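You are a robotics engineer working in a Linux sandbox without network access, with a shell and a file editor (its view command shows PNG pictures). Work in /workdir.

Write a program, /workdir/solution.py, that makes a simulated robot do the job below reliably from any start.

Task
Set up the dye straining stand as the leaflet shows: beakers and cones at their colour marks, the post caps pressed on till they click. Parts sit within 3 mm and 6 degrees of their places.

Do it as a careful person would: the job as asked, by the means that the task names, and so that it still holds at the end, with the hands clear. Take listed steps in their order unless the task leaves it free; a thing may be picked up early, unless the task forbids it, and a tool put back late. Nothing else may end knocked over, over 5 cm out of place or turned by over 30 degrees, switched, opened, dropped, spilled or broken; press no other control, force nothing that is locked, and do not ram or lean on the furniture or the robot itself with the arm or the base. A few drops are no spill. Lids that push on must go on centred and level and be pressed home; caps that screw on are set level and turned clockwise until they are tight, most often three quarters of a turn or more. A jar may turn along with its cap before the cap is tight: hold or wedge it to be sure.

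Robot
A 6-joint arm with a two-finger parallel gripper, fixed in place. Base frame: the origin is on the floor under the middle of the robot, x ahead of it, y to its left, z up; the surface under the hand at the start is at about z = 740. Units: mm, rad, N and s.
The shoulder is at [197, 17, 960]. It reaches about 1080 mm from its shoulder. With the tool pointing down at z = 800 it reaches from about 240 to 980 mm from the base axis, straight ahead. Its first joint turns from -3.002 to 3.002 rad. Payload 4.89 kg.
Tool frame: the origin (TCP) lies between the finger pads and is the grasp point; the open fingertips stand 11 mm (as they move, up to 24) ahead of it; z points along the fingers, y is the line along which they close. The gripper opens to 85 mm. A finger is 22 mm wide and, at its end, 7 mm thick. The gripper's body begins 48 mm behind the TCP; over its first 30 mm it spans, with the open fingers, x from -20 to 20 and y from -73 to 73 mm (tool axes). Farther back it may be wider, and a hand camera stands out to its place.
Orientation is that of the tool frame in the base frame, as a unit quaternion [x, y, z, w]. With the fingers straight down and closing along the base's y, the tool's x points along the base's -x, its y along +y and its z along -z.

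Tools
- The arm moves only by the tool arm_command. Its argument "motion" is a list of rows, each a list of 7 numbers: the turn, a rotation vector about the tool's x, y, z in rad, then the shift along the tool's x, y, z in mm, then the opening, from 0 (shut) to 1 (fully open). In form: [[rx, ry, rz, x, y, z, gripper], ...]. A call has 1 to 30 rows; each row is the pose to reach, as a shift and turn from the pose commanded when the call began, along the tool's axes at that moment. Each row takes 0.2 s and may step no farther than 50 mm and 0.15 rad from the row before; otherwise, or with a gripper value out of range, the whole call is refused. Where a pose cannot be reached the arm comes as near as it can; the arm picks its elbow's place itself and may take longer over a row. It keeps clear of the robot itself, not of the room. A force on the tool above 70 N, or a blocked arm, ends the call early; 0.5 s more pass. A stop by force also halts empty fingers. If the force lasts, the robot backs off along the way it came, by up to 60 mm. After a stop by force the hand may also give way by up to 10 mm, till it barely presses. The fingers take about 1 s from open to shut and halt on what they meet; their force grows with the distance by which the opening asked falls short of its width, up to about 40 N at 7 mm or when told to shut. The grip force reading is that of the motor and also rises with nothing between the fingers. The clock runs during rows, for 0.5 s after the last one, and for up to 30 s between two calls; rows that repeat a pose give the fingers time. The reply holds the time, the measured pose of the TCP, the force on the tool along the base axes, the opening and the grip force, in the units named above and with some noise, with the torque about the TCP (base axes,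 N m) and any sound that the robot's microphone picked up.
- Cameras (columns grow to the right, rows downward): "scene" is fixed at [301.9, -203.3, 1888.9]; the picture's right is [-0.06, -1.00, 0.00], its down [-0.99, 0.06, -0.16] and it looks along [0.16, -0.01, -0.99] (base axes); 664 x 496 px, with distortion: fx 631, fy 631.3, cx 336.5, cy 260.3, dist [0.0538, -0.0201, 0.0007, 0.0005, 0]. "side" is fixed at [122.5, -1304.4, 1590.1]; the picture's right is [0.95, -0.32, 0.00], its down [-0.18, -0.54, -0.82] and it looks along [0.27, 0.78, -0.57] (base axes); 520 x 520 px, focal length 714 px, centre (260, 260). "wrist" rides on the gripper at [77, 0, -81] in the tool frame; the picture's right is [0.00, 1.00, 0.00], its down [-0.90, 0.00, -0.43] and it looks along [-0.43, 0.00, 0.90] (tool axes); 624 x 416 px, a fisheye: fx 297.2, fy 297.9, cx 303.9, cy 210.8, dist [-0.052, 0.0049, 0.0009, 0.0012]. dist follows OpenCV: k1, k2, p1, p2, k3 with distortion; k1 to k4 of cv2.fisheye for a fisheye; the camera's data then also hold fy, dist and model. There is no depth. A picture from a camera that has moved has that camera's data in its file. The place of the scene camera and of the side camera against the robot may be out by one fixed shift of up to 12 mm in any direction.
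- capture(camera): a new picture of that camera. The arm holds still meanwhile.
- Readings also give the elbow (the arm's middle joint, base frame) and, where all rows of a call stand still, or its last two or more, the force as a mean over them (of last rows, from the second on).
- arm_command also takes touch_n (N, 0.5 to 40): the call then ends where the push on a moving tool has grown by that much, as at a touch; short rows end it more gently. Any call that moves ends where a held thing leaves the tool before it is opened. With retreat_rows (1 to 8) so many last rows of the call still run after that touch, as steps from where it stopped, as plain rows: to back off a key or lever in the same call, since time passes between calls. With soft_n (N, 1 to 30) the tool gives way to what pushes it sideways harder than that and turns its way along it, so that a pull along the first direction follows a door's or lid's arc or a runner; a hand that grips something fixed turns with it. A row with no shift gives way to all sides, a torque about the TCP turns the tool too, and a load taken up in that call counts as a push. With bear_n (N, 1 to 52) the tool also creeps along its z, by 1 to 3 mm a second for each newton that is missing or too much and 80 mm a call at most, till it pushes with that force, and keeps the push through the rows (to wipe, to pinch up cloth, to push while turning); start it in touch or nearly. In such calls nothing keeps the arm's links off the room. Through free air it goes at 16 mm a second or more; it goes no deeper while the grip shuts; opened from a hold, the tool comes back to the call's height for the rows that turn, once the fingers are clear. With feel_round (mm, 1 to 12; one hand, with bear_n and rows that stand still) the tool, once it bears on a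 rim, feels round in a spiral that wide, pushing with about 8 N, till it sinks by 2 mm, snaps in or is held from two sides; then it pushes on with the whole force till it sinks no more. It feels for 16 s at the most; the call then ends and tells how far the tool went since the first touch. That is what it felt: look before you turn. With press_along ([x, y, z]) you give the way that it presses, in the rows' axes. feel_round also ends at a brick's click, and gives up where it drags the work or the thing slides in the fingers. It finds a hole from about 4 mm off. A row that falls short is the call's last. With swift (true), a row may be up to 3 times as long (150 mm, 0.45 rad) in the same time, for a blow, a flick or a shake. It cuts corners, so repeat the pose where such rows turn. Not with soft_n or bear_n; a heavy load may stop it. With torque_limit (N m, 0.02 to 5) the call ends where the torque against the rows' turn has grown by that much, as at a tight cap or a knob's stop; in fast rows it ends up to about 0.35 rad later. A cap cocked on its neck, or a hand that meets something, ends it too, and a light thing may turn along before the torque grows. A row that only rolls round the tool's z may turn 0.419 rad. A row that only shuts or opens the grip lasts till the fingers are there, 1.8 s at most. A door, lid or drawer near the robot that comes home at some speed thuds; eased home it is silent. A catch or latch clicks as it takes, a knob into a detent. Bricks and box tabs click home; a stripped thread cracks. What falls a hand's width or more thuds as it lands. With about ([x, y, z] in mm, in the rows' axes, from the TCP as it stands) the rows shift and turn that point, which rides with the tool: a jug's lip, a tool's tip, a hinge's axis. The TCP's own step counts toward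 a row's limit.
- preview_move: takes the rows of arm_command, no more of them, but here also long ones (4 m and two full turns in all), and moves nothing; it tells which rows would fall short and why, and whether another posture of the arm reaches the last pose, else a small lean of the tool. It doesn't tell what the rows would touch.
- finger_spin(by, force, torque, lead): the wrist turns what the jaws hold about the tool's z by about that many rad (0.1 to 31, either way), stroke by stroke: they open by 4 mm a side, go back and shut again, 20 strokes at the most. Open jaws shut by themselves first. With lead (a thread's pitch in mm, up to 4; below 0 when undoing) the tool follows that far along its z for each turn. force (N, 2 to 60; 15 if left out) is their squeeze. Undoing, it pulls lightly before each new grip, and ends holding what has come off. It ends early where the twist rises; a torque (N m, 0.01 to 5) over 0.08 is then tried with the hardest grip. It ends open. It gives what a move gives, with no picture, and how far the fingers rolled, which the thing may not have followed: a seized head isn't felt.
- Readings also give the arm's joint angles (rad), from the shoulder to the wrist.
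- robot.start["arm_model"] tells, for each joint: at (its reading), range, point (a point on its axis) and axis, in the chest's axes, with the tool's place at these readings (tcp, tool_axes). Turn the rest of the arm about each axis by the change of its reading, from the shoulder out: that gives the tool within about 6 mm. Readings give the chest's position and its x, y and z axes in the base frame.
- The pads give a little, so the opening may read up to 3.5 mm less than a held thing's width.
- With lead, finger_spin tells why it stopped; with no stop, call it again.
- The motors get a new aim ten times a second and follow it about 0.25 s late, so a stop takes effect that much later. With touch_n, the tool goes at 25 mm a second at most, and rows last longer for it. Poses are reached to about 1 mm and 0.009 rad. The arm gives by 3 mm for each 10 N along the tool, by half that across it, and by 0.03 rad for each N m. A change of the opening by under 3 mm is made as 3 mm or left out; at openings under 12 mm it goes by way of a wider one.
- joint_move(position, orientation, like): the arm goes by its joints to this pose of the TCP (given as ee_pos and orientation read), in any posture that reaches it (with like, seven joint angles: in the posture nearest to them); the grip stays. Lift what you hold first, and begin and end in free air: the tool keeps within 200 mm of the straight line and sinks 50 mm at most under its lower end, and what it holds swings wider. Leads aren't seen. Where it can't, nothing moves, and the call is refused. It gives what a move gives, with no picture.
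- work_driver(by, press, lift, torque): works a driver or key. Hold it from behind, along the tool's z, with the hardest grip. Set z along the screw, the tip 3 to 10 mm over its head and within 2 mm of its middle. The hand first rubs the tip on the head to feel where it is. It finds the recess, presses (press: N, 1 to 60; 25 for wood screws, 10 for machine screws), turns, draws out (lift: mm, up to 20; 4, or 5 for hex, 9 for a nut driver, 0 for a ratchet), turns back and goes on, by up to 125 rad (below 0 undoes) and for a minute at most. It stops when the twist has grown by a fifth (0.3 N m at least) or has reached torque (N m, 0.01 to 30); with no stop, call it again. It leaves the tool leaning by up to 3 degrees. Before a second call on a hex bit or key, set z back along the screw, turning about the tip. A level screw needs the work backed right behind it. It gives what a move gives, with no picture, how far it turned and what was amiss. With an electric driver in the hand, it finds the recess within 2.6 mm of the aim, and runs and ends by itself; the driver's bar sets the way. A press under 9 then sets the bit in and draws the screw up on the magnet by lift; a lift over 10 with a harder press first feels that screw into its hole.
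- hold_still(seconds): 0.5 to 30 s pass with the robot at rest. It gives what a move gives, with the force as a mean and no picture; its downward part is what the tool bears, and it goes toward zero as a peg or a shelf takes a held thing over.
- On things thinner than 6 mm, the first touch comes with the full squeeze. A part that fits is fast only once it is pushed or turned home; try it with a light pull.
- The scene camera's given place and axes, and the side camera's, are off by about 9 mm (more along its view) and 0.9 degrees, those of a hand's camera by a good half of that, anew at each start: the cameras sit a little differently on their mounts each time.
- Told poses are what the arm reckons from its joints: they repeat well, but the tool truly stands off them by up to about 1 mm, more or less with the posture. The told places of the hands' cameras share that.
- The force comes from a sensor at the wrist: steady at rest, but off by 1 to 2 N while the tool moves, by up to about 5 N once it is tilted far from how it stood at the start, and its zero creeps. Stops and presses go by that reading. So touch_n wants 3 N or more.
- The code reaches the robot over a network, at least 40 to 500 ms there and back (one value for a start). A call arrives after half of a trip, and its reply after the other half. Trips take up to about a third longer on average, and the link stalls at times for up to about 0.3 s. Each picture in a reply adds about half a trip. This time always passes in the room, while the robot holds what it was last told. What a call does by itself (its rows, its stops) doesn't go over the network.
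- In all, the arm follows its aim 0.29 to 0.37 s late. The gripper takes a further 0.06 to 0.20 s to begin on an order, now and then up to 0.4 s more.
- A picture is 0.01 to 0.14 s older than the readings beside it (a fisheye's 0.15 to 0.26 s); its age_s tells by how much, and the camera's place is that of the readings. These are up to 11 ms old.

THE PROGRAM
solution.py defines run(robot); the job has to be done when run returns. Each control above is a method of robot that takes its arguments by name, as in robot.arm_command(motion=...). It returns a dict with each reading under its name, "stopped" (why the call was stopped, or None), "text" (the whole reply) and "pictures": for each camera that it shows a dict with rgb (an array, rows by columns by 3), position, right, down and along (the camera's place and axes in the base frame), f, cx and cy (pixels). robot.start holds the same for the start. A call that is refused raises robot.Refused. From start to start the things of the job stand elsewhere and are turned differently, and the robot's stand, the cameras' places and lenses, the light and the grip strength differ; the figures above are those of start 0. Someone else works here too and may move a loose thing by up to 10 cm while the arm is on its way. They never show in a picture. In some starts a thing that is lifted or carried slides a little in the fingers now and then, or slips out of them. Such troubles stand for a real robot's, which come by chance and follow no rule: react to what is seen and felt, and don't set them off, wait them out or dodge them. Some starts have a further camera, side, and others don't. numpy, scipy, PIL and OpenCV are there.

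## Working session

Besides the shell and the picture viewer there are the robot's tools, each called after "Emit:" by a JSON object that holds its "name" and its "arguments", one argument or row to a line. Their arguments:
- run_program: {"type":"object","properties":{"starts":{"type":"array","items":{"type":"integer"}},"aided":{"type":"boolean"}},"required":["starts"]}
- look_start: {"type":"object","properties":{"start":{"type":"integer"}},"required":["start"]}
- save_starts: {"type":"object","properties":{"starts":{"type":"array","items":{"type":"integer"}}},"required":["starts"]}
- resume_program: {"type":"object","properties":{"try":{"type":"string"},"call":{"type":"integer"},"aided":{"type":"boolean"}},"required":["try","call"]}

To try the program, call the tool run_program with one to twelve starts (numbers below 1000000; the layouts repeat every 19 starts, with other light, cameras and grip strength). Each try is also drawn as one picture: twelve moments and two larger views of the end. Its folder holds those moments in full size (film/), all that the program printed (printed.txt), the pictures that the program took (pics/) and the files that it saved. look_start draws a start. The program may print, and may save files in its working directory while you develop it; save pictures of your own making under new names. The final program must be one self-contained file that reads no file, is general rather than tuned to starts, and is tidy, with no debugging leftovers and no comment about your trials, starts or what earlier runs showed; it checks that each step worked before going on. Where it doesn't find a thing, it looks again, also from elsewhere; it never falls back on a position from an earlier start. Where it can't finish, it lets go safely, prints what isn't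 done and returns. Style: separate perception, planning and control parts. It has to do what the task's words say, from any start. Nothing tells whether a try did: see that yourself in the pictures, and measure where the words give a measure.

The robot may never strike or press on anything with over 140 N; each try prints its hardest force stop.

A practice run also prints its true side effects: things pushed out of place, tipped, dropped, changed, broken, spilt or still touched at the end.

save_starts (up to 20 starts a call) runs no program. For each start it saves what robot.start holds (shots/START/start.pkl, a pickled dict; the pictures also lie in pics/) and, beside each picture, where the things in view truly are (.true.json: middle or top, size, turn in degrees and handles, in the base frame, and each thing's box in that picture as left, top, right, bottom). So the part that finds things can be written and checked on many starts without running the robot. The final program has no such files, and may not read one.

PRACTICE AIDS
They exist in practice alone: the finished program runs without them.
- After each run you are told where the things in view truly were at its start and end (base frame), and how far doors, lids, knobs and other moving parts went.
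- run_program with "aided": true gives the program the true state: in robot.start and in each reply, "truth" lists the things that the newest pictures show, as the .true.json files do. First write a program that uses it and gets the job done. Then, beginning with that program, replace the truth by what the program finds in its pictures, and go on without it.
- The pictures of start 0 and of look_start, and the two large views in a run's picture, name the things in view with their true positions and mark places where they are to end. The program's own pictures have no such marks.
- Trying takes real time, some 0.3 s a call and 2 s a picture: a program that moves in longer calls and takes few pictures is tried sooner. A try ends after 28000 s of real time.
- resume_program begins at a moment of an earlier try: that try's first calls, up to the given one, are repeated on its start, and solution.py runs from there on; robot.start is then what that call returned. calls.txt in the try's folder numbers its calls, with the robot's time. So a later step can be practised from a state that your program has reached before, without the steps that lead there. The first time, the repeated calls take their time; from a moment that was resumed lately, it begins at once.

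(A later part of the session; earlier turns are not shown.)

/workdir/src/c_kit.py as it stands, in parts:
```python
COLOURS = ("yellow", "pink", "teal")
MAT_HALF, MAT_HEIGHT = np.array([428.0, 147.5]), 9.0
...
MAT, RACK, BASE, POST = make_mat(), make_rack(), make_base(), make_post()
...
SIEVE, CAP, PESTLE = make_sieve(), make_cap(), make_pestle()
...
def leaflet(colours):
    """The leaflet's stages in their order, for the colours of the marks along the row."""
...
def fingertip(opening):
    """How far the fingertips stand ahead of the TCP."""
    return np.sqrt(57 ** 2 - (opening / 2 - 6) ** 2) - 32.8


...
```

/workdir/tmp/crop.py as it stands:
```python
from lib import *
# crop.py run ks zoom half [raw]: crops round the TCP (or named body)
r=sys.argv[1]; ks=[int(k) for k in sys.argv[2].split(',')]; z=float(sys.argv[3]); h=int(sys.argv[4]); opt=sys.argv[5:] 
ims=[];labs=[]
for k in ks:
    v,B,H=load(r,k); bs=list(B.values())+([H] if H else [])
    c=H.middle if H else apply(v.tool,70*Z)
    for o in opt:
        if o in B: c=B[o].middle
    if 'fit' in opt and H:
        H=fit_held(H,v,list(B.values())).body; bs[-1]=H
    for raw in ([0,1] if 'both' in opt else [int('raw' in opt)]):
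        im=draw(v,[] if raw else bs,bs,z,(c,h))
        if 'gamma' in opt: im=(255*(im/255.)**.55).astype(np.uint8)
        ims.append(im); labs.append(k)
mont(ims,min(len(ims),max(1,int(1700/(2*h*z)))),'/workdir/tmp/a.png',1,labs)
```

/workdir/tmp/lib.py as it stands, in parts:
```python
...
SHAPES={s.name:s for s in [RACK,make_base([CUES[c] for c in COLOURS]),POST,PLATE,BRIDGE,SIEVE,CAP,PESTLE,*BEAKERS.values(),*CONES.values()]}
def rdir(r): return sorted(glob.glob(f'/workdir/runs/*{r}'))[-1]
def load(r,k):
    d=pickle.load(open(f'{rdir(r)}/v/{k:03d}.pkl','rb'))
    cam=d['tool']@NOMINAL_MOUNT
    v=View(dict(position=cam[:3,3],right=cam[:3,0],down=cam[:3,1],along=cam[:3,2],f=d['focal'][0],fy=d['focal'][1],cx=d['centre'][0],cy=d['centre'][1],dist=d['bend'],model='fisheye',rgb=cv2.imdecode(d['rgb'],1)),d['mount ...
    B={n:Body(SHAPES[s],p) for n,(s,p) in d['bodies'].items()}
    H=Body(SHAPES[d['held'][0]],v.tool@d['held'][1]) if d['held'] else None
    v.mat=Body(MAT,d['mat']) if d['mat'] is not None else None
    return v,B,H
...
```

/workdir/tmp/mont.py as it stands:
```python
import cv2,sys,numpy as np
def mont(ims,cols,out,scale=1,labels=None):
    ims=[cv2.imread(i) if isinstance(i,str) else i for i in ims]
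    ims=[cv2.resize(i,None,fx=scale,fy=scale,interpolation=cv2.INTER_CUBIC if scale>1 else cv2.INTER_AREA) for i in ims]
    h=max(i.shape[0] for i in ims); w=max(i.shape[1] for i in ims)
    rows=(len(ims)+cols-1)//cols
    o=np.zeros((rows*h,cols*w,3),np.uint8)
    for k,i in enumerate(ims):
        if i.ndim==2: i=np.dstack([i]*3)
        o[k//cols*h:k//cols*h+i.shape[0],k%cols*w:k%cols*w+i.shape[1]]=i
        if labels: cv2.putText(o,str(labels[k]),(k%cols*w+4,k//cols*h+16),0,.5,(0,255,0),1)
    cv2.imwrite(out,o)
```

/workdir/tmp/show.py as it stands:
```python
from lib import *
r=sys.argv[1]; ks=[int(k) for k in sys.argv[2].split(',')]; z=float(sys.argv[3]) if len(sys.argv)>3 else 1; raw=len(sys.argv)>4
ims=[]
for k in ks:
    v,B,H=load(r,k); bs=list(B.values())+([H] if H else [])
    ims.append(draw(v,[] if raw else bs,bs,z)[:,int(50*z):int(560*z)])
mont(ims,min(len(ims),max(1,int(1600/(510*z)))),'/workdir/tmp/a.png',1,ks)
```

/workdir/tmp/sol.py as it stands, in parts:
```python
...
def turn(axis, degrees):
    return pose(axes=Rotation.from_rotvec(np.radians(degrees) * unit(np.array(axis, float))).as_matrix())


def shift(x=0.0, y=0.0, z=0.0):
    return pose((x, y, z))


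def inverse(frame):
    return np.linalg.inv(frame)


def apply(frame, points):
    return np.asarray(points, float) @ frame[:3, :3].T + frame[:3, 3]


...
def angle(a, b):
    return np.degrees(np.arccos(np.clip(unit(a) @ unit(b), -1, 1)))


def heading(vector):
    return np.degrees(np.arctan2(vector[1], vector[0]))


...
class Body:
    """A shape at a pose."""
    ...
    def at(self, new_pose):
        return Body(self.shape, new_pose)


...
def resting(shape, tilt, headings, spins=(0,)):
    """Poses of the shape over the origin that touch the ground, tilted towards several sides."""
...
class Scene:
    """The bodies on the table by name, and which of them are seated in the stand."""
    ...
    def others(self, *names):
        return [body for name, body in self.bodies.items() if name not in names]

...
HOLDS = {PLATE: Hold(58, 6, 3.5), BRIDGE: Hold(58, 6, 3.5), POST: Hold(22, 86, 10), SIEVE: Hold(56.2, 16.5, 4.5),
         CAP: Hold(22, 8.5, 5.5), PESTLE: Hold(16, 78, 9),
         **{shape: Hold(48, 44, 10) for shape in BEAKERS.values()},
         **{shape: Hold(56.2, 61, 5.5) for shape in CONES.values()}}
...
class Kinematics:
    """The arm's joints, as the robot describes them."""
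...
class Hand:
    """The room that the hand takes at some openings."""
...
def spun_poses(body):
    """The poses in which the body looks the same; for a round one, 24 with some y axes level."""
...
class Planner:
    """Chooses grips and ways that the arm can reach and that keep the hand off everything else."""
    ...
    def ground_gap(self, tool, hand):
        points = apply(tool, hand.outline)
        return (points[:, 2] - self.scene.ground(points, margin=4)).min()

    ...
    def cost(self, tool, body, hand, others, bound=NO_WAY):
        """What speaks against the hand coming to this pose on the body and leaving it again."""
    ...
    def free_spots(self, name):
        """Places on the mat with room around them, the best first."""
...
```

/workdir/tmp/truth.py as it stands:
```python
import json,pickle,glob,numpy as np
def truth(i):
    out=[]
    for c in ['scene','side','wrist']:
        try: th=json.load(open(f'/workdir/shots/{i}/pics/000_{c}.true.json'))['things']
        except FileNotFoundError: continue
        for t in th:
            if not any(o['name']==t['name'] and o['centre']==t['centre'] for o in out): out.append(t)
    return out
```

```bash
cd /workdir && grep -v -E "look|stand True" runs/010_start0/dev.txt | cut -c1-170 | head -230
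```

```text
  parts missing [] mat True [('loose teal beaker 0', 16)]
STEP well plate t=41 real=103 call=21
  plan loose well plate 0 final (316.6 165.9 748.8 | yaw 93.9 tilt 0.0) lean 0/0 yaw 94/-90 open 72
  locate loose well plate 0 True (316.7 165.9 748.7 | yaw 93.9 tilt 0.0) moved [ 0.06 -0.03 -0.04] sup 0.90
   send 12 {'touch_n': 4} ok short [-1.24 -0.22  0.22] F [ 0.4 -0.1  0.1] op 72.4 
  grasped op 58.1 of 58 gf 39.2
    held sup 0.75 n 324 d [-0.46  0.03  0.92] rot [-0.11 -0.22 -0.02]
    held sup 0.83 n 324 d [-0.02 -0.02 -0.  ] rot [-0.07  0.   -0.01]
   send 12 {'touch_n': 5} NOT short [-0.11  0.13 -3.05] F [0.5 0.  0. ] op 58.1 stopped in row 12: TOUCH
    misfit [0.26 0.05 0.43]
    misfit [0.26 0.05 0.43]
    misfit [ 0.21 -0.58  0.32]
    seated well plate [ 0.11  0.06 -0.04] rel [-0.06  0.11 -0.03]
    seated well plate [ 0.   -0.   -0.03] rel [-0.06  0.12 -0.07]
STEP first post t=111 real=182 call=41
  plan loose post 0 final (551.9 61.4 749.0 | yaw -0.1 tilt 0.0) lean 0/0 yaw -0/0 open 36
  locate loose post 0 True (552.3 61.4 748.9 | yaw 0.4 tilt 0.0) moved [ 0.4  -0.01 -0.05] sup 0.82
   send 18 {'touch_n': 4} ok short [-0.72  0.73 -0.17] F [0.5 0.3 0. ] op 36.5 
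  grasped op 21.9 of 22 gf 39.0
    held sup 0.78 n 97 d [0.38 0.01 0.  ] rot [-0.12 -0.    0.  ]
    held sup 0.75 n 99 d [ 0.16 -0.02  0.  ] rot [-0.08 -0.    0.01]
   send 15 {'touch_n': 5} NOT short [-0.07  0.36 -3.33] F [0.7 0.1 0.7] op 21.9 stopped in row 15: TOUCH
    misfit [0.3  0.33 0.4 ]
    misfit [0.3  0.33 0.4 ]
    misfit [0.25 1.13 1.28]
    seated first post [-0.22 -0.21 -0.  ] rel [ 0.2  -0.22 -0.  ]
    seated first post [-0.1  -0.02 -0.  ] rel [ 0.22 -0.32 -0.  ]
STEP second post t=146 real=256 call=58
  plan loose post 1 final (551.6 141.5 749.0 | yaw 1.4 tilt 0.0) lean 0/0 yaw 1/-90 open 36
  locate loose post 1 True (551.8 141.4 748.9 | yaw 0.5 tilt 0.0) moved [ 0.25 -0.15 -0.07] sup 0.81
   send 18 {'touch_n': 4} ok short [0.12 0.08 0.08] F [ 0.4 -0.1 -0.1] op 35.6 
  grasped op 21.9 of 22 gf 38.9
    held sup 0.80 n 96 d [-0.   -0.15 -1.26] rot [ 0.35 -0.46 -0.02]
    held sup 0.76 n 96 d [ 0.01 -0.01  0.  ] rot [ 0.05 -0.   -0.01]
   send 15 {'touch_n': 5} NOT short [-0.47  0.65 -3.56] F [0.3 0.2 0.6] op 21.9 stopped in row 15: TOUCH
    misfit [0.67 0.56 0.33]
    misfit [0.67 0.56 0.33]
    misfit [2.36 1.4  3.13]
    misfit [0.32 1.3  0.47]
    seated second post [0.16 0.1  0.  ] rel [-0.1   0.16  0.  ]
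    seated second post [0.01 0.06 0.  ] rel [-0.15  0.17  0.01]
STEP yellow beaker t=182 real=325 call=77
  plan loose yellow beaker 0 final (446.7 63.5 748.9 | yaw -15.0 tilt 0.0) lean 0/0 yaw -15/-60 open 62
  locate loose yellow beaker 0 True (446.6 63.9 748.9 | yaw 83.9 tilt 0.0) moved [-0.1   0.45  0.04] sup 0.90
   send 12 {'touch_n': 4} ok short [-0.31 -0.13  0.26] F [ 0.6  0.1 -0.1] op 62.4 
  grasped op 47.5 of 48 gf 38.7
    held sup 0.81 n 66 d [ 1.07 -0.01  0.  ] rot [ 0.03 -0.   -0.  ]
    held sup 0.85 n 67 d [-0.78 -0.07  0.93] rot [ 0.06 -0.26  0.  ]
    seated well plate [-0.1  -0.26  0.  ] rel [ 0.2   0.01 -0.07]
    held sup 0.84 n 67 d [ 0.   -0.03  0.  ] rot [ 0.06 -0.    0.  ]
    seated well plate [-0.01 -0.12 -0.  ] rel [ 0.32  0.   -0.07]
   send 13 {'touch_n': 5} NOT short [-0.37  0.17 -3.39] F [0.5 0.  0.3] op 47.5 stopped in row 13: TOUCH
    misfit [0.26 0.4  0.34]
    misfit [0.26 0.4  0.34]
    misfit [0.27 0.83 0.44]
    seated yellow beaker [-0.06  0.06  0.  ] rel [ 0.26 -0.41 -0.07]
    seated yellow beaker [-0.01  0.01  0.01] rel [ 0.25 -0.42 -0.06]
STEP pink beaker t=217 real=391 call=99
  plan loose pink beaker 0 final (450.3 -53.4 748.8 | yaw -30.0 tilt 0.0) lean 0/0 yaw -30/-45 open 62
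  locate loose pink beaker 0 True (450.1 -53.2 748.9 | yaw -6.1 tilt 0.0) moved [-0.16  0.18  0.07] sup 0.82
   send 12 {'touch_n': 4} ok short [-0.87  0.16  0.19] F [ 0.2 -0.1  0.2] op 62.4 
  grasped op 47.5 of 48 gf 39.0
    held sup 0.84 n 66 d [ 0.92 -0.07  0.  ] rot [-0.07  0.   -0.  ]
    held sup 0.87 n 66 d [ 0.01 -0.04  0.  ] rot [ 0.02  0.   -0.  ]
    seated well plate [ 0.   -0.03 -0.02] rel [ 0.35  0.   -0.08]
   send 13 {'touch_n': 5} NOT short [ 0.59 -0.36 -4.17] F [ 0.8 -0.1  0.2] op 47.5 stopped in row 12: TOUCH
    misfit [0.6  1.16 0.3 ]
    misfit [0.6  1.16 0.3 ]
    misfit [0.34 0.56 0.38]
    seated pink beaker [ 0.25 -0.25  0.01] rel [ 0.6   0.25 -0.07]
    seated pink beaker [ 0.03 -0.03  0.01] rel [ 0.64  0.29 -0.06]
STEP teal beaker t=248 real=447 call=120
  plan loose teal beaker 0 final (426.5 198.8 746.0 | yaw 88.8 tilt 16.4) lean 4/12 yaw 89/-60 open 62
  locate loose teal beaker 0 True (427.1 199.0 745.8 | yaw 1.3 tilt 16.6) moved [ 0.43  0.23 -0.27] sup 0.91
   send 13 {'touch_n': 4} ok short [-0.42  0.18  0.61] F [ 0.7 -0.3  0.2] op 62.4 
  grasped op 47.5 of 48 gf 38.6
    held sup 0.88 n 68 d [-0.11 -0.05 -0.  ] rot [-0.01 -0.    0.  ]
    held sup 0.89 n 68 d [-0.    0.01 -0.  ] rot [ 0.02 -0.   -0.  ]
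    seated well plate [ 0.15  0.3  -0.01] rel [ 0.05  0.15 -0.1 ]
   send 13 {'touch_n': 5} NOT short [-0.08 -0.35 -3.33] F [-0.4 -0.1 -0.1] op 47.5 stopped in row 13: TOUCH
    misfit [0.33 0.34 0.09]
    misfit [0.33 0.34 0.09]
    misfit [0.65 0.08 0.49]
    seated teal beaker [-0.02  0.47 -0.01] rel [-0.42  0.23 -0.1 ]
    seated teal beaker [-0.    0.07  0.  ] rel [-0.5   0.22 -0.1 ]
STEP bridge t=289 real=515 call=140
  plan loose bridge 0 final (348.3 -239.8 748.7 | yaw -89.7 tilt 0.0) lean 0/0 yaw -90/-90 open 72
  locate loose bridge 0 True (348.0 -239.3 748.8 | yaw 90.2 tilt 0.0) moved [-0.23  0.5   0.04] sup 0.94
   send 12 {'touch_n': 4} ok short [-0.49  0.43  0.01] F [ 0.5 -0.4 -0.2] op 72.4 
  grasped op 58.1 of 58 gf 39.0
   send 5 {} NOT short [-0.39 -0.07 -0.09] F [ 0.6 -0.2 -0.7] op 49.7 stopped in row 5: the held thing left the tool; the commanded pose is now the measured one
SETBACK the bridge slipped out of the fingers
STEP bridge t=304 real=535 call=149
  plan loose bridge 0 final (348.5 -239.2 808.9 | yaw -89.8 tilt 0.2) lean 0/0 yaw -90/-90 open 72
  REVIEW moved loose bridge 0 [  2.9   -0.16 -60.04]
  locate loose bridge 0 True (351.4 -239.4 748.8 | yaw 89.8 tilt 0.0) moved [ 0.   -0.01 -0.  ] sup 0.94
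  plan loose bridge 0 final (351.4 -239.4 748.8 | yaw -90.2 tilt 0.0) lean 0/0 yaw -90/-90 open 72
  locate loose bridge 0 True (351.7 -239.1 748.8 | yaw 89.8 tilt 0.0) moved [ 0.35  0.28 -0.03] sup 0.93
   send 12 {'touch_n': 4} ok short [-0.31  0.17  0.5 ] F [ 0.7 -0.3 -0.1] op 72.4 
  grasped op 58.1 of 58 gf 38.8
    held sup 0.67 n 248 d [ 0.   -0.1   0.81] rot [-0.08 -0.4  -0.17]
    held sup 0.80 n 248 d [ 0.04  0.06 -0.  ] rot [-0.21 -0.   -0.03]
    seated first post [0. 0. 0.] rel [ 0.22 -0.32 -0.  ]
    seated second post [0. 0. 0.] rel [-0.15  0.17  0.01]
   send 21 {'touch_n': 5} NOT short [-0.54  0.24 -3.72] F [0.6 0.2 0.4] op 58.1 stopped in row 21: TOUCH
    misfit [0.65 0.72 0.24]
    misfit [0.65 0.72 0.24]
    misfit [0.28 0.9  0.46]
    seated bridge [ 0.02 -0.52  0.06] rel [ 0.56 -0.05  0.07]
    seated bridge [-0.   -0.08  0.05] rel [ 0.64 -0.06  0.12]
STEP first cap t=339 real=605 call=172
  plan loose cap 0 final (323.2 -474.8 749.0 | yaw -75.0 tilt 0.0) lean 0/0 yaw -75/-45 open 36
  locate loose cap 0 True (323.2 -475.3 748.9 | yaw 4.4 tilt 0.0) moved [-0.04 -0.45 -0.06] sup 0.81
   send 12 {'touch_n': 4} ok short [ 0.12 -0.14 -0.1 ] F [ 0.5 -0.4  0. ] op 35.9 
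  grasped op 21.6 of 22 gf 38.7
    held sup 0.83 n 68 d [-2.42 -0.02 -0.  ] rot [-0.03  0.   -0.  ]
    held sup 0.78 n 67 d [ 0.1   0.06 -0.  ] rot [ 0.02  0.   -0.  ]
    seated first post [-0.02 -0.03  0.  ] rel [ 0.26 -0.34 -0.  ]
   send 13 {'touch_n': 5} NOT short [-0.65  0.25 -3.32] F [ 0.5 -0.8  1.1] op 21.6 stopped in row 13: TOUCH
    misfit [0.7  0.32 0.22]
   send 8 {'bear_n': 32} ok short [-0.9  0.7  1.7] F [ 0.6 -0.5 31.6] op 21.6 heard: snap
    misfit [0.36 2.01 0.11]
    seated first cap [ 0.3  -0.27  0.01] rel [ 0.52 -0.04  0.01]
    seated first cap [ 0.12 -0.11  0.  ] rel [0.64 0.08 0.01]
STEP second cap t=378 real=694 call=191
  plan loose cap 1 final (349.7 -569.9 748.9 | yaw -75.0 tilt 0.0) lean 0/0 yaw -75/-45 open 36
  locate loose cap 1 True (349.6 -570.2 748.9 | yaw 1.5 tilt 0.0) moved [-0.03 -0.31 -0.  ] sup 0.79
   send 12 {'touch_n': 4} ok short [-0.8   0.55 -0.87] F [ 0.3 -0.8 -0.4] op 36.5 
  grasped op 21.6 of 22 gf 39.2
    held sup 0.60 n 64 d [-0.59  0.01 -0.  ] rot [-0.  0. -0.]
    held sup 0.62 n 64 d [ 0.03  0.03 -0.  ] rot [0.02 0.   0.  ]
    seated second post [0. 0. 0.] rel [-0.15  0.17  0.01]
   send 13 {'touch_n': 5} NOT short [ -0.     0.47 -11.21] F [ 0.6 -0.6 -0.6] op 21.6 stopped in row 8: TOUCH
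    misfit [0.51 8.21 0.16]
   send 8 {'bear_n': 32} NOT short [-1.4  1.  10.3] F [ 0.  -0.6 29.5] op 21.6 heard: snap
    misfit [0.15 1.88 0.11]
    seated second cap [ 0.14 -0.26  0.01] rel [0.11 0.31 0.01]
    seated second cap [ 0.18 -0.18  0.01] rel [0.29 0.5  0.02]
STEP yellow cone t=415 real=772 call=210
  plan loose yellow cone 0 final (549.9 -617.9 754.9 | yaw -60.0 tilt 0.0) lean 0/0 yaw -60/-45 open 70
  locate loose yellow cone 0 True (549.6 -617.8 755.0 | yaw 1.4 tilt 0.0) moved [-0.28  0.07  0.05] sup 0.76
   send 12 {'touch_n': 4} ok short [-0.01  0.44 -0.97] F [ 0.5 -0.6  0.1] op 70.5 
  grasped op 52.9 of 56.2 gf 21.6
    held sup 0.50 n 148 d [-1.92 -0.29  1.05] rot [-0.04 -1.08  0.  ]
    held sup 0.54 n 149 d [ 0.02 -0.12  0.  ] rot [-0.06  0.   -0.  ]
    seated bridge [ 0.15  0.32 -0.  ] rel [0.32 0.1  0.12]
   send 21 {'touch_n': 5} ok short [ 0.26  0.46 -2.75] F [ 1.1 -0.5  4.2] op 52.9 
    misfit [ 0.59 -0.25  0.25]
    misfit [ 0.59 -0.25  0.25]
    misfit [1.63 1.92 0.46]
    seated yellow cone [-0.11  0.4   0.01] rel [-0.07 -0.22  0.11]
    seated yellow cone [-0.07  0.19  0.02] rel [-0.26 -0.29  0.13]
STEP pink cone t=449 real=844 call=227
  plan loose pink cone 0 final (549.2 -469.7 755.0 | yaw -60.0 tilt 0.0) lean 0/0 yaw -60/-45 open 70
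  locate loose pink cone 0 True (549.3 -469.9 755.0 | yaw -1.6 tilt 0.0) moved [ 0.09 -0.22 -0.  ] sup 0.74
   send 12 {'touch_n': 4} ok short [-0.19 -0.54  0.53] F [ 0.4 -0.4 -0.3] op 69.9 
  grasped op 52.9 of 56.2 gf 21.4
    held sup 0.54 n 145 d [-1.94 -0.04  2.18] rot [ 0.04 -0.84  0.  ]
    held sup 0.55 n 145 d [ 0.04 -0.07  0.  ] rot [0.02 0.   0.  ]
    seated bridge [-0.38  0.76  0.02] rel [-0.44 -0.29  0.14]
   send 21 {'touch_n': 5} NOT short [-0.75  0.15 -3.57] F [ 0.4 -0.6  0.8] op 52.4 stopped in row 21: TOUCH
    misfit [0.9  0.57 0.34]
    misfit [0.9  0.57 0.34]
    misfit [1.03 1.82 0.51]
    seated pink cone [-0.1   0.15  0.02] rel [-0.58 -0.38  0.15]
    seated pink cone [-0.06  0.09  0.02] rel [-0.67 -0.44  0.17]
STEP teal cone t=482 real=907 call=244
  plan loose teal cone 0 final (549.6 -543.6 754.9 | yaw -60.0 tilt 0.0) lean 0/0 yaw -60/-45 open 70
  locate loose teal cone 0 True (549.3 -543.9 755.0 | yaw -6.2 tilt 0.0) moved [-0.26 -0.31  0.04] sup 0.77
   send 12 {'touch_n': 4} ok short [-0.26  0.1   0.17] F [ 0.5 -0.5  0.2] op 70.7 
  grasped op 53.2 of 56.2 gf 20.4
    held sup 0.59 n 146 d [-1.52 -0.12  2.39] rot [-0.01 -0.88  0.  ]
    held sup 0.60 n 146 d [0.04 0.   0.  ] rot [0.05 0.   0.  ]
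    seated bridge [-0.01  0.25  0.01] rel [-0.69 -0.3   0.15]
   send 21 {'touch_n': 5} NOT short [ 0.18 -0.31 -2.45] F [ 0.5 -0.9  0.8] op 52.9 stopped in row 21: TOUCH
    misfit [ 0.35 -0.55  0.15]
    misfit [ 0.35 -0.55  0.15]
    misfit [0.88 1.66 0.45]
    seated teal cone [0.   0.14 0.02] rel [-0.82 -0.26  0.17]
    seated teal cone [-0.01  0.07  0.02] rel [-0.89 -0.26  0.2 ]
STEP sieve for the yellow cone t=514 real=971 call=261
  plan loose sieve 2 final (459.0 -444.1 749.0 | yaw 15.0 tilt 0.0) lean 0/0 yaw 15/-30 open 70
  locate loose sieve 2 True (459.5 -444.0 749.0 | yaw 0.0 tilt 0.0) moved [ 0.49  0.04 -0.01] sup 0.95
   send 12 {'touch_n': 4} ok short [-0.07 -0.16 -0.41] F [ 0.4 -0.6 -0.2] op 69.9 
  grasped op 55.6 of 56.2 gf 38.7
    held sup 0.72 n 105 d [ 0.03  0.   -0.  ] rot [ 0.04 -0.   -0.  ]
    held sup 0.70 n 105 d [ 0.01  0.01 -0.  ] rot [-0.01 -0.   -0.  ]
    seated yellow cone [-0.52  0.68 -0.01] rel [-0.94 -0.8   0.12]
   send 11 {'touch_n': 5} NOT short [-0.42  0.82 -4.1 ] F [ 0.3 -0.5  0.8] op 55.6 stopped in row 11: TOUCH
    misfit [0.85 1.11 0.2 ]
    misfit [0.85 1.11 0.2 ]
    misfit [0.36 1.74 0.37]
    seated sieve for the yellow cone [ 0.34 -0.5   0.02] rel [-0.44 -0.46  0.14]
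    seated sieve for the yellow cone [ 0.06 -0.12  0.02] rel [-0.32 -0.4   0.16]
STEP sieve for the pink cone t=546 real=1033 call=278
  plan loose sieve 1 final (439.5 -537.2 748.9 | yaw -60.0 tilt 0.0) lean 0/0 yaw -60/-45 open 70
  locate loose sieve 1 True (439.5 -537.7 749.0 | yaw 0.0 tilt 0.0) moved [-0.   -0.48  0.04] sup 0.95
   send 12 {'touch_n': 4} ok short [ 0.43  0.52 -0.23] F [ 0.  -0.5 -0.2] op 70.5 
  grasped op 55.6 of 56.2 gf 30.8
    held sup 0.82 n 105 d [ 0.58 -0.05 -0.  ] rot [-0.1 -0.   0. ]
    held sup 0.82 n 105 d [-0.02 -0.   -0.  ] rot [-0.02 -0.    0.  ]
    seated pink cone [-0.38  0.47 -0.01] rel [-1.15 -0.82  0.17]
   send 11 {'touch_n': 5} NOT short [ 0.06  0.21 -4.98] F [ 0.3 -0.1  0.1] op 55.1 stopped in row 11: TOUCH
    misfit [0.3  1.98 0.32]
   send 6 {'bear_n': 9, 'soft_n': 2} ok short [-0.4  0.2  0.2] F [-0.8  0.7  9.8] op 55.1 
    held sup 0.85 n 105 d [-0.08 -0.01 -0.  ] rot [ 0.01  0.   -0.  ]
    misfit [0.8  1.78 0.32]
    misfit [0.51 1.78 0.23]
    seated sieve for the pink cone [ 0.46 -0.71  0.02] rel [-0.43 -0.36  0.19]
    seated sieve for the pink cone [ 0.2  -0.2   0.02] rel [-0.23 -0.16  0.22]
STEP sieve for the teal cone t=581 real=1118 call=298
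  plan loose sieve 0 final (362.0 -658.6 748.9 | yaw -75.0 tilt 0.0) lean 0/0 yaw -75/-45 open 70
  locate loose sieve 0 True (361.9 -659.2 749.0 | yaw -0.0 tilt 0.0) moved [-0.16 -0.63  0.1 ] sup 0.95
   send 12 {'touch_n': 4} ok short [ 0.46 -0.79  0.33] F [ 0.7 -0.5 -0.2] op 69.9 
  grasped op 55.6 of 56.2 gf 38.2
    held sup 0.83 n 105 d [-0.46 -0.06 -1.03] rot [ 0.02 -0.42 -0.  ]
    held sup 0.82 n 105 d [ 0.01  0.02 -0.  ] rot [-0.  0. -0.]
    seated teal cone [-0.25  0.31 -0.01] rel [-1.2  -0.51  0.19]
   send 11 {'touch_n': 5} NOT short [-0.56 -0.12 -4.62] F [ 0.3 -0.7  0.5] op 55.6 stopped in row 11: TOUCH
    misfit [0.59 1.62 0.06]
    misfit [0.59 1.62 0.06]
    misfit [0.49 1.58 0.18]
    seated sieve for the teal cone [ 0.74 -0.33  0.03] rel [-0.87  0.22  0.22]
    seated sieve for the teal cone [ 0.16 -0.04  0.02] rel [-0.82  0.38  0.24]
STEP pestle t=614 real=1178 call=315
  plan loose pestle 0 final (559.3 -39.6 748.9 | yaw 15.0 tilt 0.0) lean 6/6 yaw 15/0 open 30
  locate loose pestle 0 True (559.3 -39.7 748.9 | yaw -3.2 tilt 0.0) moved [-0.03 -0.11  0.  ] sup 0.87
   send 12 {'touch_n': 4} ok short [ 0.67 -0.28 -0.52] F [ 0.4 -0.9 -0.4] op 30.5 
  grasped op 17.3 of 16 gf 34.4
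    held sup 0.87 n 97 d [-0.67 -0.13  0.  ] rot [ 0.1  -0.   -0.01]
```

```bash
cd /workdir/tmp && python3 crop.py 010_start14 73,74,75 3 80 both gamma && python3 dimfit.py 010_start0,010_start12,010_start14,010_start8 cap cone sieve pestle
```

```text
cap: 14 views; med res 0.24 limb,0 -0.01(0.04,n112); r,11.0,0.0 -0.07(0.08,n243); z,11.0,0.0 -0.32(0.36,n243); r,11.0,13.2 +0.13(0.04,n110); z,11.0,13.2 +0.06(0.35,n110); r,8.2,18.0 -0.01(0.03,n556); z,8.2,18.0 -0.14(0.26,n556)
cone: 18 views; med res 0.31 limb,36 +0.10(0.09,n18); limb,54 +0.41(0.03,n180); r,20.4,55.0 +0.29(0.03,n569); z,20.4,55.0 -1.88(0.14,n569); r,25.0,69.0 +0.41(0.03,n947); z,25.0,69.0 -2.32(0.12,n947); r,28.1,52.5 -1.08(0.14,n131); z,28.1,52.5 -5.42(0.35,n131); r,28.1,69.0 +0.52(0.03,n960); z,28.1,69.0 -1.53(0.12,n960)
sieve: 18 views; med res 0.13 r,22.8,21.0 +0.07(0.03,n976); z,22.8,21.0 +0.16(0.13,n976); r,28.1,21.0 +0.08(0.03,n979); z,28.1,21.0 +0.24(0.13,n979)
pestle: 6 views; med res 0.17 limb,0 -0.07(0.04,n120); limb,18 -0.11(0.05,n119); limb,36 -0.03(0.03,n144); limb,54 -0.15(0.03,n106); limb,72 +0.12(0.05,n63); r,11.8,2.0 +0.01(0.19,n90); z,11.8,2.0 +0.82(0.55,n90); r,8.2,88.0 +0.61(0.06,n41); z,8.2,88.0 +0.62(0.30,n41)
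```

View /workdir/tmp/a.png

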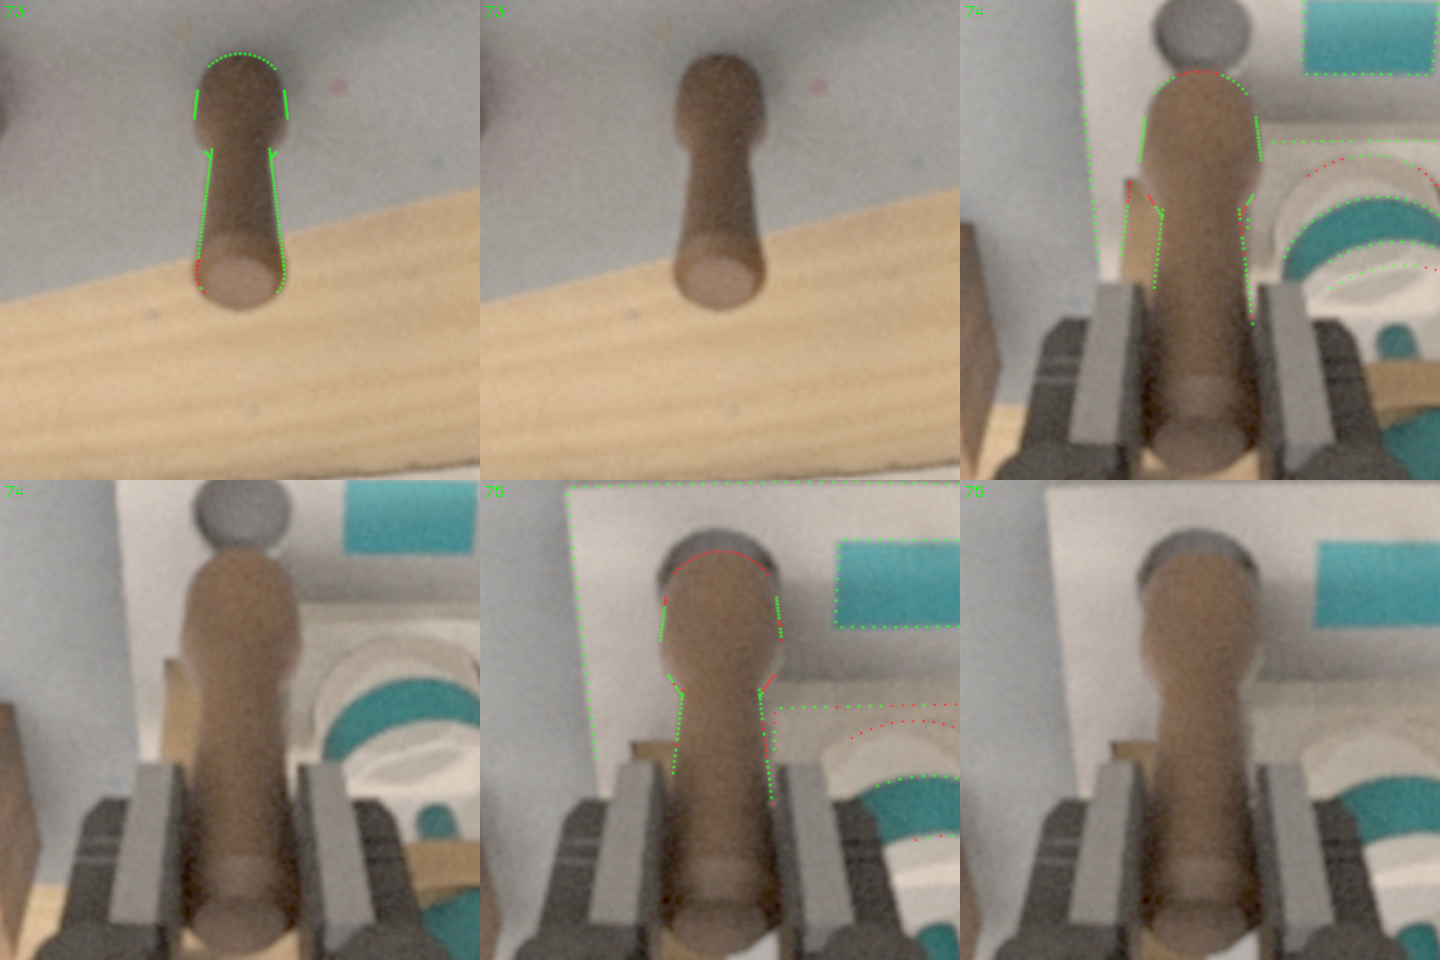

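```bash
cd /workdir && for r in 0 12 14 8; do echo == $r; awk '/STEP/{s=$2" "$3} /held sup/{ if (f) printf "%s | %s\n", s, $0; f=0} /grasped/{f=1} /heard/{print "      ", prev; print "      ", $0} {prev=$0}' runs/010_start$r/dev.txt | sed 's/ \+/ /g' | cut -c1-130; done
```

```text
== 0
well plate | held sup 0.75 n 324 d [-0.46 0.03 0.92] rot [-0.11 -0.22 -0.02]
first post | held sup 0.78 n 97 d [0.38 0.01 0. ] rot [-0.12 -0. 0. ]
second post | held sup 0.80 n 96 d [-0. -0.15 -1.26] rot [ 0.35 -0.46 -0.02]
yellow beaker | held sup 0.81 n 66 d [ 1.07 -0.01 0. ] rot [ 0.03 -0. -0. ]
pink beaker | held sup 0.84 n 66 d [ 0.92 -0.07 0. ] rot [-0.07 0. -0. ]
teal beaker | held sup 0.88 n 68 d [-0.11 -0.05 -0. ] rot [-0.01 -0. 0. ]
bridge t=304 | held sup 0.67 n 248 d [ 0. -0.1 0.81] rot [-0.08 -0.4 -0.17]
first cap | held sup 0.83 n 68 d [-2.42 -0.02 -0. ] rot [-0.03 0. -0. ]
 misfit [0.7 0.32 0.22]
 send 8 {'bear_n': 32} ok short [-0.9 0.7 1.7] F [ 0.6 -0.5 31.6] op 21.6 heard: snap
second cap | held sup 0.60 n 64 d [-0.59 0.01 -0. ] rot [-0. 0. -0.]
 misfit [0.51 8.21 0.16]
 send 8 {'bear_n': 32} NOT short [-1.4 1. 10.3] F [ 0. -0.6 29.5] op 21.6 heard: snap
yellow cone | held sup 0.50 n 148 d [-1.92 -0.29 1.05] rot [-0.04 -1.08 0. ]
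pink cone | held sup 0.54 n 145 d [-1.94 -0.04 2.18] rot [ 0.04 -0.84 0. ]
teal cone | held sup 0.59 n 146 d [-1.52 -0.12 2.39] rot [-0.01 -0.88 0. ]
sieve for | held sup 0.72 n 105 d [ 0.03 0. -0. ] rot [ 0.04 -0. -0. ]
sieve for | held sup 0.82 n 105 d [ 0.58 -0.05 -0. ] rot [-0.1 -0. 0. ]
sieve for | held sup 0.83 n 105 d [-0.46 -0.06 -1.03] rot [ 0.02 -0.42 -0. ]
pestle t=614 | held sup 0.87 n 97 d [-0.67 -0.13 0. ] rot [ 0.1 -0. -0.01]
== 12
well plate | held sup 0.72 n 295 d [-0.3 -0.03 0.91] rot [-0.02 -0.1 0.32]
first post | held sup 0.77 n 91 d [ 0.08 -0.25 0. ] rot [ 0.24 -0. -0.05]
second post | held sup 0.77 n 100 d [1.49 0.02 0.35] rot [-0.16 -1.13 0.03]
yellow beaker | held sup 0.82 n 67 d [-0.07 -0.12 -0. ] rot [-0.05 -0. 0. ]
pink beaker | held sup 0.81 n 66 d [-0.14 -0.16 -0. ] rot [-0.14 -0. 0. ]
teal beaker | held sup 0.91 n 68 d [-0.34 -0.14 -1.16] rot [-0.18 0.2 0.04]
bridge t=257 | held sup 0.53 n 218 d [ 0.48 -0.17 0. ] rot [-0.03 -0. -0.01]
first cap | held sup 0.84 n 61 d [-0.13 -0.22 0. ] rot [-0.05 -0. 0. ]
 misfit [1.04 2.78 0.46]
 send 8 {'bear_n': 32} ok short [-0.6 0.6 3.7] F [-2.2 2. 31.3] op 21.6 heard: snap
second cap | held sup 0.63 n 60 d [ 0.03 -0.25 0.95] rot [-0.05 -0.1 -0. ]
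 misfit [0.56 8.85 0.09]
 send 8 {'bear_n': 32} NOT short [-1.1 1.1 10.6] F [-0.3 1. 30.6] op 21.6 heard: snap
yellow cone | held sup 0.54 n 144 d [-1.56 -0.16 2.74] rot [-0.09 -0.17 0.03]
pink cone | held sup 0.59 n 151 d [-1.55 -0.42 3.15] rot [-0.25 -0.65 -0. ]
teal cone | held sup 0.56 n 150 d [-2.96 -0.21 2.9 ] rot [-0.19 -1.06 0.01]
sieve for | held sup 0.79 n 106 d [ 0.3 -0.1 0. ] rot [-0.02 0. -0. ]
sieve for | held sup 0.84 n 106 d [ 0.4 -0.13 -0. ] rot [ 0.04 -0. -0. ]
sieve for | held sup 0.76 n 105 d [ 0.4 -0.11 -0. ] rot [ 0.08 -0. -0.01]
pestle t=558 | held sup 0.74 n 99 d [ 0.36 -0.18 0. ] rot [-0.04 0. 0. ]
== 14
well plate | held sup 0.58 n 392 d [-0.47 -0.02 -0. ] rot [-0.35 -0. 0.26]
first post | held sup 0.74 n 87 d [-0.16 -0.26 0. ] rot [ 0.14 -0. -0.05]
second post | held sup 0.79 n 90 d [ 0.33 -0.2 -0. ] rot [-0.04 0. 0.01]
yellow beaker | held sup 0.72 n 65 d [ 0.52 -0.22 0. ] rot [-0.17 -0. 0. ]
pink beaker | held sup 0.80 n 64 d [ 0.17 -0.21 -0. ] rot [-0.12 -0. 0. ]
teal beaker | held sup 0.86 n 64 d [ 0.28 -0.13 0. ] rot [-0.1 -0. 0. ]
bridge t=247 | held sup 0.62 n 207 d [ 0.23 -0.28 0. ] rot [ 0.05 -0. -0.02]
first cap | held sup 0.80 n 61 d [-0.99 -0.26 1.31] rot [-0.04 0.29 0. ]
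 misfit [0.1 8.96 0.28]
 send 8 {'bear_n': 32} NOT short [-1.1 1.6 11. ] F [-1.4 0.2 29.1] op 21.6 heard: snap
second cap | held sup 0.55 n 64 d [-0.24 -0.21 0. ] rot [0.02 0. 0. ]
 misfit [0.81 2.68 0.14]
 send 8 {'bear_n': 32} ok short [-0.8 1.1 3.8] F [-0.3 1.4 29.3] op 22.1 heard: snap
yellow cone | held sup 0.58 n 149 d [-1.41 -0.43 1.88] rot [-0.14 -0.4 -0. ]
pink cone | held sup 0.61 n 150 d [-2.16 -0.28 1.61] rot [-0.01 -1.25 0. ]
teal cone | held sup 0.59 n 149 d [-0.76 -0.37 1.5 ] rot [-0.06 -0.34 -0. ]
sieve for | held sup 0.78 n 105 d [ 0.24 -0.19 -0. ] rot [-0. -0. 0.]
sieve for | held sup 0.83 n 105 d [-0.17 -0.19 -0. ] rot [ 0.01 -0. -0. ]
sieve for | held sup 0.80 n 106 d [-0.35 -0.16 -0. ] rot [-0.03 -0. 0. ]
pestle t=513 | held sup 0.73 n 99 d [0.21 0.02 0. ] rot [-0.19 0. 0.02]
== 8
well plate | held sup 0.65 n 307 d [ 0.01 -0.06 0.01] rot [-0. 0. 0.07]
first post | held sup 0.73 n 99 d [ 1.13 0.06 -0. ] rot [-0.19 0. -0.01]
second post | held sup 0.69 n 97 d [-0.54 0.03 1.24] rot [-0.09 0.93 0.01]
yellow beaker | held sup 0.88 n 64 d [0.69 0.05 0. ] rot [0.08 0. 0. ]
pink beaker | held sup 0.88 n 64 d [ 0.37 -0.01 -0. ] rot [-0.12 0. -0. ]
teal beaker | held sup 0.80 n 63 d [0.52 0.01 0. ] rot [0.06 0. 0. ]
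bridge t=255 | held sup 0.73 n 229 d [-0.44 -0.03 0.96] rot [ 0.05 -0.19 0.09]
first cap | held sup 0.65 n 63 d [-0.25 -0.06 1.16] rot [0.02 0.47 0. ]
 misfit [0.46 1.34 0.09]
 send 8 {'bear_n': 32} ok short [-0.2 1. 3. ] F [ 1.2 0.9 30.6] op 21.6 heard: snap
```

```bash
cd /workdir && awk '/STEP first cap/{f=1} f' runs/010_start8/dev.txt | grep -v -E "stand True" | cut -c1-200 | head -70; grep -n -A12 "STEP first cap" runs/010_start0/dev.txt | grep look
```

```text
STEP first cap t=284 real=538 call=150
  plan loose cap 1 final (433.2 -724.7 748.5 | yaw -105.0 tilt 0.0) lean 0/0 yaw -105/-75 open 36
   look 42 t=289 aim-view [-0.3  -0.14 -0.48] 0.17
  locate loose cap 1 True (433.3 -725.0 748.5 | yaw -3.3 tilt 0.0) moved [ 0.1  -0.31  0.  ] sup 0.77
   send 12 {'touch_n': 4} ok short [-0.8   0.55  0.32] F [1.1 0.2 1.1] op 36.7 
  grasped op 21.6 of 22 gf 39.0
   look 43 t=301 aim-view [-0.05  0.31  0.61] 0.40
    held sup 0.65 n 63 d [-0.25 -0.06  1.16] rot [0.02 0.47 0.  ]
   look 44 t=303 aim-view [ 0.05 -0.61  0.51] 0.15
    held sup 0.64 n 63 d [ 0.03 -0.03  0.  ] rot [-0.02  0.    0.  ]
    seated first post [0. 0. 0.] rel [-0.06  0.58  0.01]
   send 13 {'touch_n': 5} NOT short [ 0.16  0.45 -4.34] F [1.8 0.2 1.5] op 21.6 stopped in row 13: TOUCH
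    misfit [0.46 1.34 0.09]
   send 8 {'bear_n': 32} ok short [-0.2  1.   3. ] F [ 1.2  0.9 30.6] op 21.6 heard: snap
   look 45 t=317 aim-view [-0.24 -0.68  3.35] 0.49
    misfit [0.35 1.2  0.02]
    seated first cap [ 0.1  -0.3   0.01] rel [-0.37  0.54  0.01]
    seated first cap [ 0.1  -0.31  0.01] rel [-0.7   0.49  0.02]
STEP second cap t=317 real=614 call=169
   look 46 t=352 aim-view [ 0.09 -0.16  0.28] 0.43
   look 47 t=355 aim-view [ 0.35 -0.05  0.74] 0.18
  locate loose cap 0 True (308.0 -574.5 757.5 | yaw -2.1 tilt 180.0) moved [-0.28  0.19  0.05] sup 0.86
SETBACK no cap was found that the hand can take
STEP second cap t=355 real=709 call=173
   look 48 t=388 aim-view [-0.27 -0.36 -0.12] 0.35
   look 49 t=391 aim-view [ 0.66  0.86 -0.33] 0.19
  locate loose cap 0 True (308.0 -574.5 757.5 | yaw -2.1 tilt 180.0) moved [-0.07 -0.06 -0.01] sup 0.86
SETBACK no cap was found that the hand can take
STEP second cap t=391 real=802 call=177
   look 50 t=425 aim-view [-0.77 -0.6   0.3 ] 0.21
   look 51 t=428 aim-view [ 1.14  0.24 -0.36] 0.60
  locate loose cap 0 True (307.8 -574.6 757.5 | yaw -5.2 tilt 180.0) moved [-0.18 -0.05  0.01] sup 0.86
SETBACK no cap was found that the hand can take
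END real=892 10:35:09
178-   look 43 t=345 aim-view [-0.94  0.51 -0.34] 0.35
182-   look 44 t=359 aim-view [ 1.69 -0.55 -0.67] 0.38
185-   look 45 t=361 aim-view [-0.27  0.12 -0.11] 0.46
```

```bash
cd /workdir/tmp && cat >> lib.py <<'EOF'
def state(r,call):
    d=pickle.load(open(f'{rdir(r)}/state{call}.pkl','rb'))
    B={n:Body(SHAPES[s],p) for n,(s,p) in d['bodies'].items()}
    sc=Scene(B['base']); sc.bodies=B; sc.mat=Body(MAT,d['mat']); sc.level=d['level']; sc.table=sc.level-MAT_HEIGHT
    steps={s.name:s for st in leaflet(COLOURS) for s in st}
    sc.seated={n:steps[n] for n in d['seated']}
    kin=Kinematics(d['model'])
    return sc,Planner(kin,sc,lambda a,b:True),steps,d
def P(at): return '(%.1f %.1f %.1f | yaw %.1f tilt %.1f)'%(*at[:3,3],heading(at[:3,0]),angle(at[:3,2],Z))
EOF
cat > t11.py <<'EOF'
from lib import *
sc,pl,steps,d=state('010_start8',169)
name='loose cap 0'; b=sc.bodies[name]; print(P(b.pose), apply(inverse(sc.mat.pose),b.middle), sc.level)
print(pl.free_spots(name))
import collections
for tilt in (120,126,132,138,144,150):
  for ease in (0,1.5,3,5):
    out=[]
    for side in (-6,0,6):
      for sg in (1,-1):
        hold=HOLDS[CAP]
        grip=shift(0,0,hold.height)@turn(Y,180+sg*tilt)@shift(side,0,hold.depth-ease-fingertip(22))
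        hand=Hand(29,22)
        g=max(pl.ground_gap(at@grip,hand) for at in spun_poses(b))
        lying=shift(430,-700,sc.level)@resting(CAP,90,1,(0,180))[0]; ly2=shift(430,-700,sc.level)@resting(CAP,90,1,(0,180))[1]
        g2=max(pl.ground_gap(at@grip,hand) for at in (lying,ly2))
        c=min(pl.cost(at@grip,b.at(at),hand,sc.others(name)) for at in spun_poses(b))
        out.append('%+d%+d: %.1f/%.1f c%.0f'%(side,sg,g,g2,c))
    print(tilt,ease,' | '.join(out))
EOF
python3 t11.py
```

```text
(308.3 -574.7 757.5 | yaw -0.2 tilt 180.0) [-183.39  189.94    9.  ] 748.5199065159484
[array([469.12, -30.04, 748.52]), array([394.58, -90.61, 748.52]), array([569.12, -29.28, 748.52])]
120 0 -6+1: -29.2/-2.5 cinf | -6-1: -8.0/3.5 cinf | +0+1: -34.4/0.5 cinf | +0-1: -2.8/0.5 cinf | +6+1: -39.6/3.5 cinf | +6-1: 2.4/-2.5 c15
120 1.5 -6+1: -28.4/-1.2 cinf | -6-1: -7.3/4.8 cinf | +0+1: -33.6/1.8 cinf | +0-1: -2.1/1.8 cinf | +6+1: -38.8/4.8 cinf | +6-1: 3.1/-1.2 c15
120 3 -6+1: -27.7/0.1 cinf | -6-1: -6.5/6.1 cinf | +0+1: -32.9/3.1 cinf | +0-1: -1.3/3.1 cinf | +6+1: -38.1/6.1 cinf | +6-1: 3.9/0.1 c15
120 5 -6+1: -26.7/1.9 cinf | -6-1: -5.5/7.9 cinf | +0+1: -31.9/4.9 cinf | +0-1: -0.3/4.9 cinf | +6+1: -37.1/7.9 cinf | +6-1: 4.9/1.9 c15
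126 0 -6+1: -15.5/-3.7 cinf | -6-1: -7.5/3.4 cinf | +0+1: -20.3/-0.1 cinf | +0-1: -2.7/-0.1 cinf | +6+1: -25.2/3.4 cinf | +6-1: 2.2/-3.7 c14
126 1.5 -6+1: -14.6/-2.4 cinf | -6-1: -6.7/4.6 cinf | +0+1: -19.4/1.1 cinf | +0-1: -1.8/1.1 cinf | +6+1: -24.3/4.6 cinf | +6-1: 3.1/-2.4 c14
126 3 -6+1: -13.7/-1.2 cinf | -6-1: -5.8/5.8 cinf | +0+1: -18.6/2.3 cinf | +0-1: -0.9/2.3 cinf | +6+1: -23.4/5.8 cinf | +6-1: 3.9/-1.2 c14
126 5 -6+1: -12.5/0.4 cinf | -6-1: -4.6/7.4 cinf | +0+1: -17.4/3.9 cinf | +0-1: 0.3/3.9 cinf | +6+1: -22.2/7.4 cinf | +6-1: 5.1/0.4 c14
132 0 -6+1: -1.5/-4.7 cinf | -6-1: -6.9/3.4 cinf | +0+1: -6.0/-0.7 cinf | +0-1: -2.4/-0.7 cinf | +6+1: -10.4/3.4 cinf | +6-1: 2.1/-4.7 c12
132 1.5 -6+1: -0.5/-3.6 cinf | -6-1: -5.9/4.5 cinf | +0+1: -5.0/0.5 cinf | +0-1: -1.4/0.5 cinf | +6+1: -9.4/4.5 cinf | +6-1: 3.1/-3.6 c12
132 3 -6+1: 0.5/-2.4 cinf | -6-1: -4.9/5.6 cinf | +0+1: -3.9/1.6 cinf | +0-1: -0.4/1.6 cinf | +6+1: -8.4/5.6 cinf | +6-1: 4.1/-2.4 c12
132 5 -6+1: 1.8/-1.0 c12 | -6-1: -3.5/7.1 cinf | +0+1: -2.6/3.1 cinf | +0-1: 0.9/3.1 cinf | +6+1: -7.1/7.1 cinf | +6-1: 5.4/-1.0 c12
138 0 -6+1: 2.0/-5.5 c11 | -6-1: -6.0/3.4 cinf | +0+1: -2.0/-1.1 cinf | +0-1: -2.0/-1.1 cinf | +6+1: -6.0/3.4 cinf | +6-1: 2.0/-5.5 c11
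138 1.5 -6+1: 3.1/-4.5 c11 | -6-1: -4.9/4.4 cinf | +0+1: -0.9/-0.1 cinf | +0-1: -0.9/-0.1 cinf | +6+1: -4.9/4.4 cinf | +6-1: 3.1/-4.5 c11
138 3 -6+1: 4.2/-3.5 c11 | -6-1: -3.8/5.4 cinf | +0+1: 0.2/0.9 cinf | +0-1: 0.2/0.9 cinf | +6+1: -3.8/5.4 cinf | +6-1: 4.2/-3.5 c11
138 5 -6+1: 5.7/-2.2 c11 | -6-1: -2.3/6.7 cinf | +0+1: 1.7/2.3 c11 | +0-1: 1.7/2.3 c11 | +6+1: -2.3/6.7 cinf | +6-1: 5.7/-2.2 c11
144 0 -6+1: 2.1/-6.2 c9 | -6-1: -5.0/-5.1 cinf | +0+1: -1.5/-1.3 cinf | +0-1: -1.5/-10.0 cinf | +6+1: -5.0/3.5 cinf | +6-1: 2.1/-14.8 c9
144 1.5 -6+1: 3.3/-5.3 c9 | -6-1: -3.8/-4.3 cinf | +0+1: -0.3/-0.5 cinf | +0-1: -0.3/-9.1 cinf | +6+1: -3.8/4.4 cinf | +6-1: 3.3/-14.0 c9
144 3 -6+1: 4.5/-4.4 c9 | -6-1: -2.6/-3.4 cinf | +0+1: 1.0/0.4 cinf | +0-1: 1.0/-8.2 cinf | +6+1: -2.6/5.3 cinf | +6-1: 4.5/-13.1 c9
144 5 -6+1: 6.1/-3.3 c9 | -6-1: -0.9/-2.2 cinf | +0+1: 2.6/1.6 c9 | +0-1: 2.6/-7.1 c9 | +6+1: -0.9/6.4 cinf | +6-1: 6.1/-11.9 c9
150 0 -6+1: 2.2/-6.7 c8 | -6-1: -3.8/-18.8 cinf | +0+1: -0.8/-1.5 cinf | +0-1: -0.8/-24.0 cinf | +6+1: -3.8/3.7 cinf | +6-1: 2.2/-29.2 c8
150 1.5 -6+1: 3.5/-5.9 c8 | -6-1: -2.5/-18.1 cinf | +0+1: 0.5/-0.7 cinf | +0-1: 0.5/-23.3 cinf | +6+1: -2.5/4.5 cinf | +6-1: 3.5/-28.5 c8
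150 3 -6+1: 4.8/-5.2 c8 | -6-1: -1.2/-17.3 cinf | +0+1: 1.8/0.0 c8 | +0-1: 1.8/-22.5 c8 | +6+1: -1.2/5.2 cinf | +6-1: 4.8/-27.7 c8
150 5 -6+1: 6.5/-4.2 c8 | -6-1: 0.5/-16.3 cinf | +0+1: 3.5/1.0 c8 | +0-1: 3.5/-21.5 c8 | +6+1: 0.5/6.2 cinf | +6-1: 6.5/-26.7 c8
```

```bash
cd /workdir/tmp && python3 show.py 010_start8 46,47 1.5
```

```text
(no output)
```

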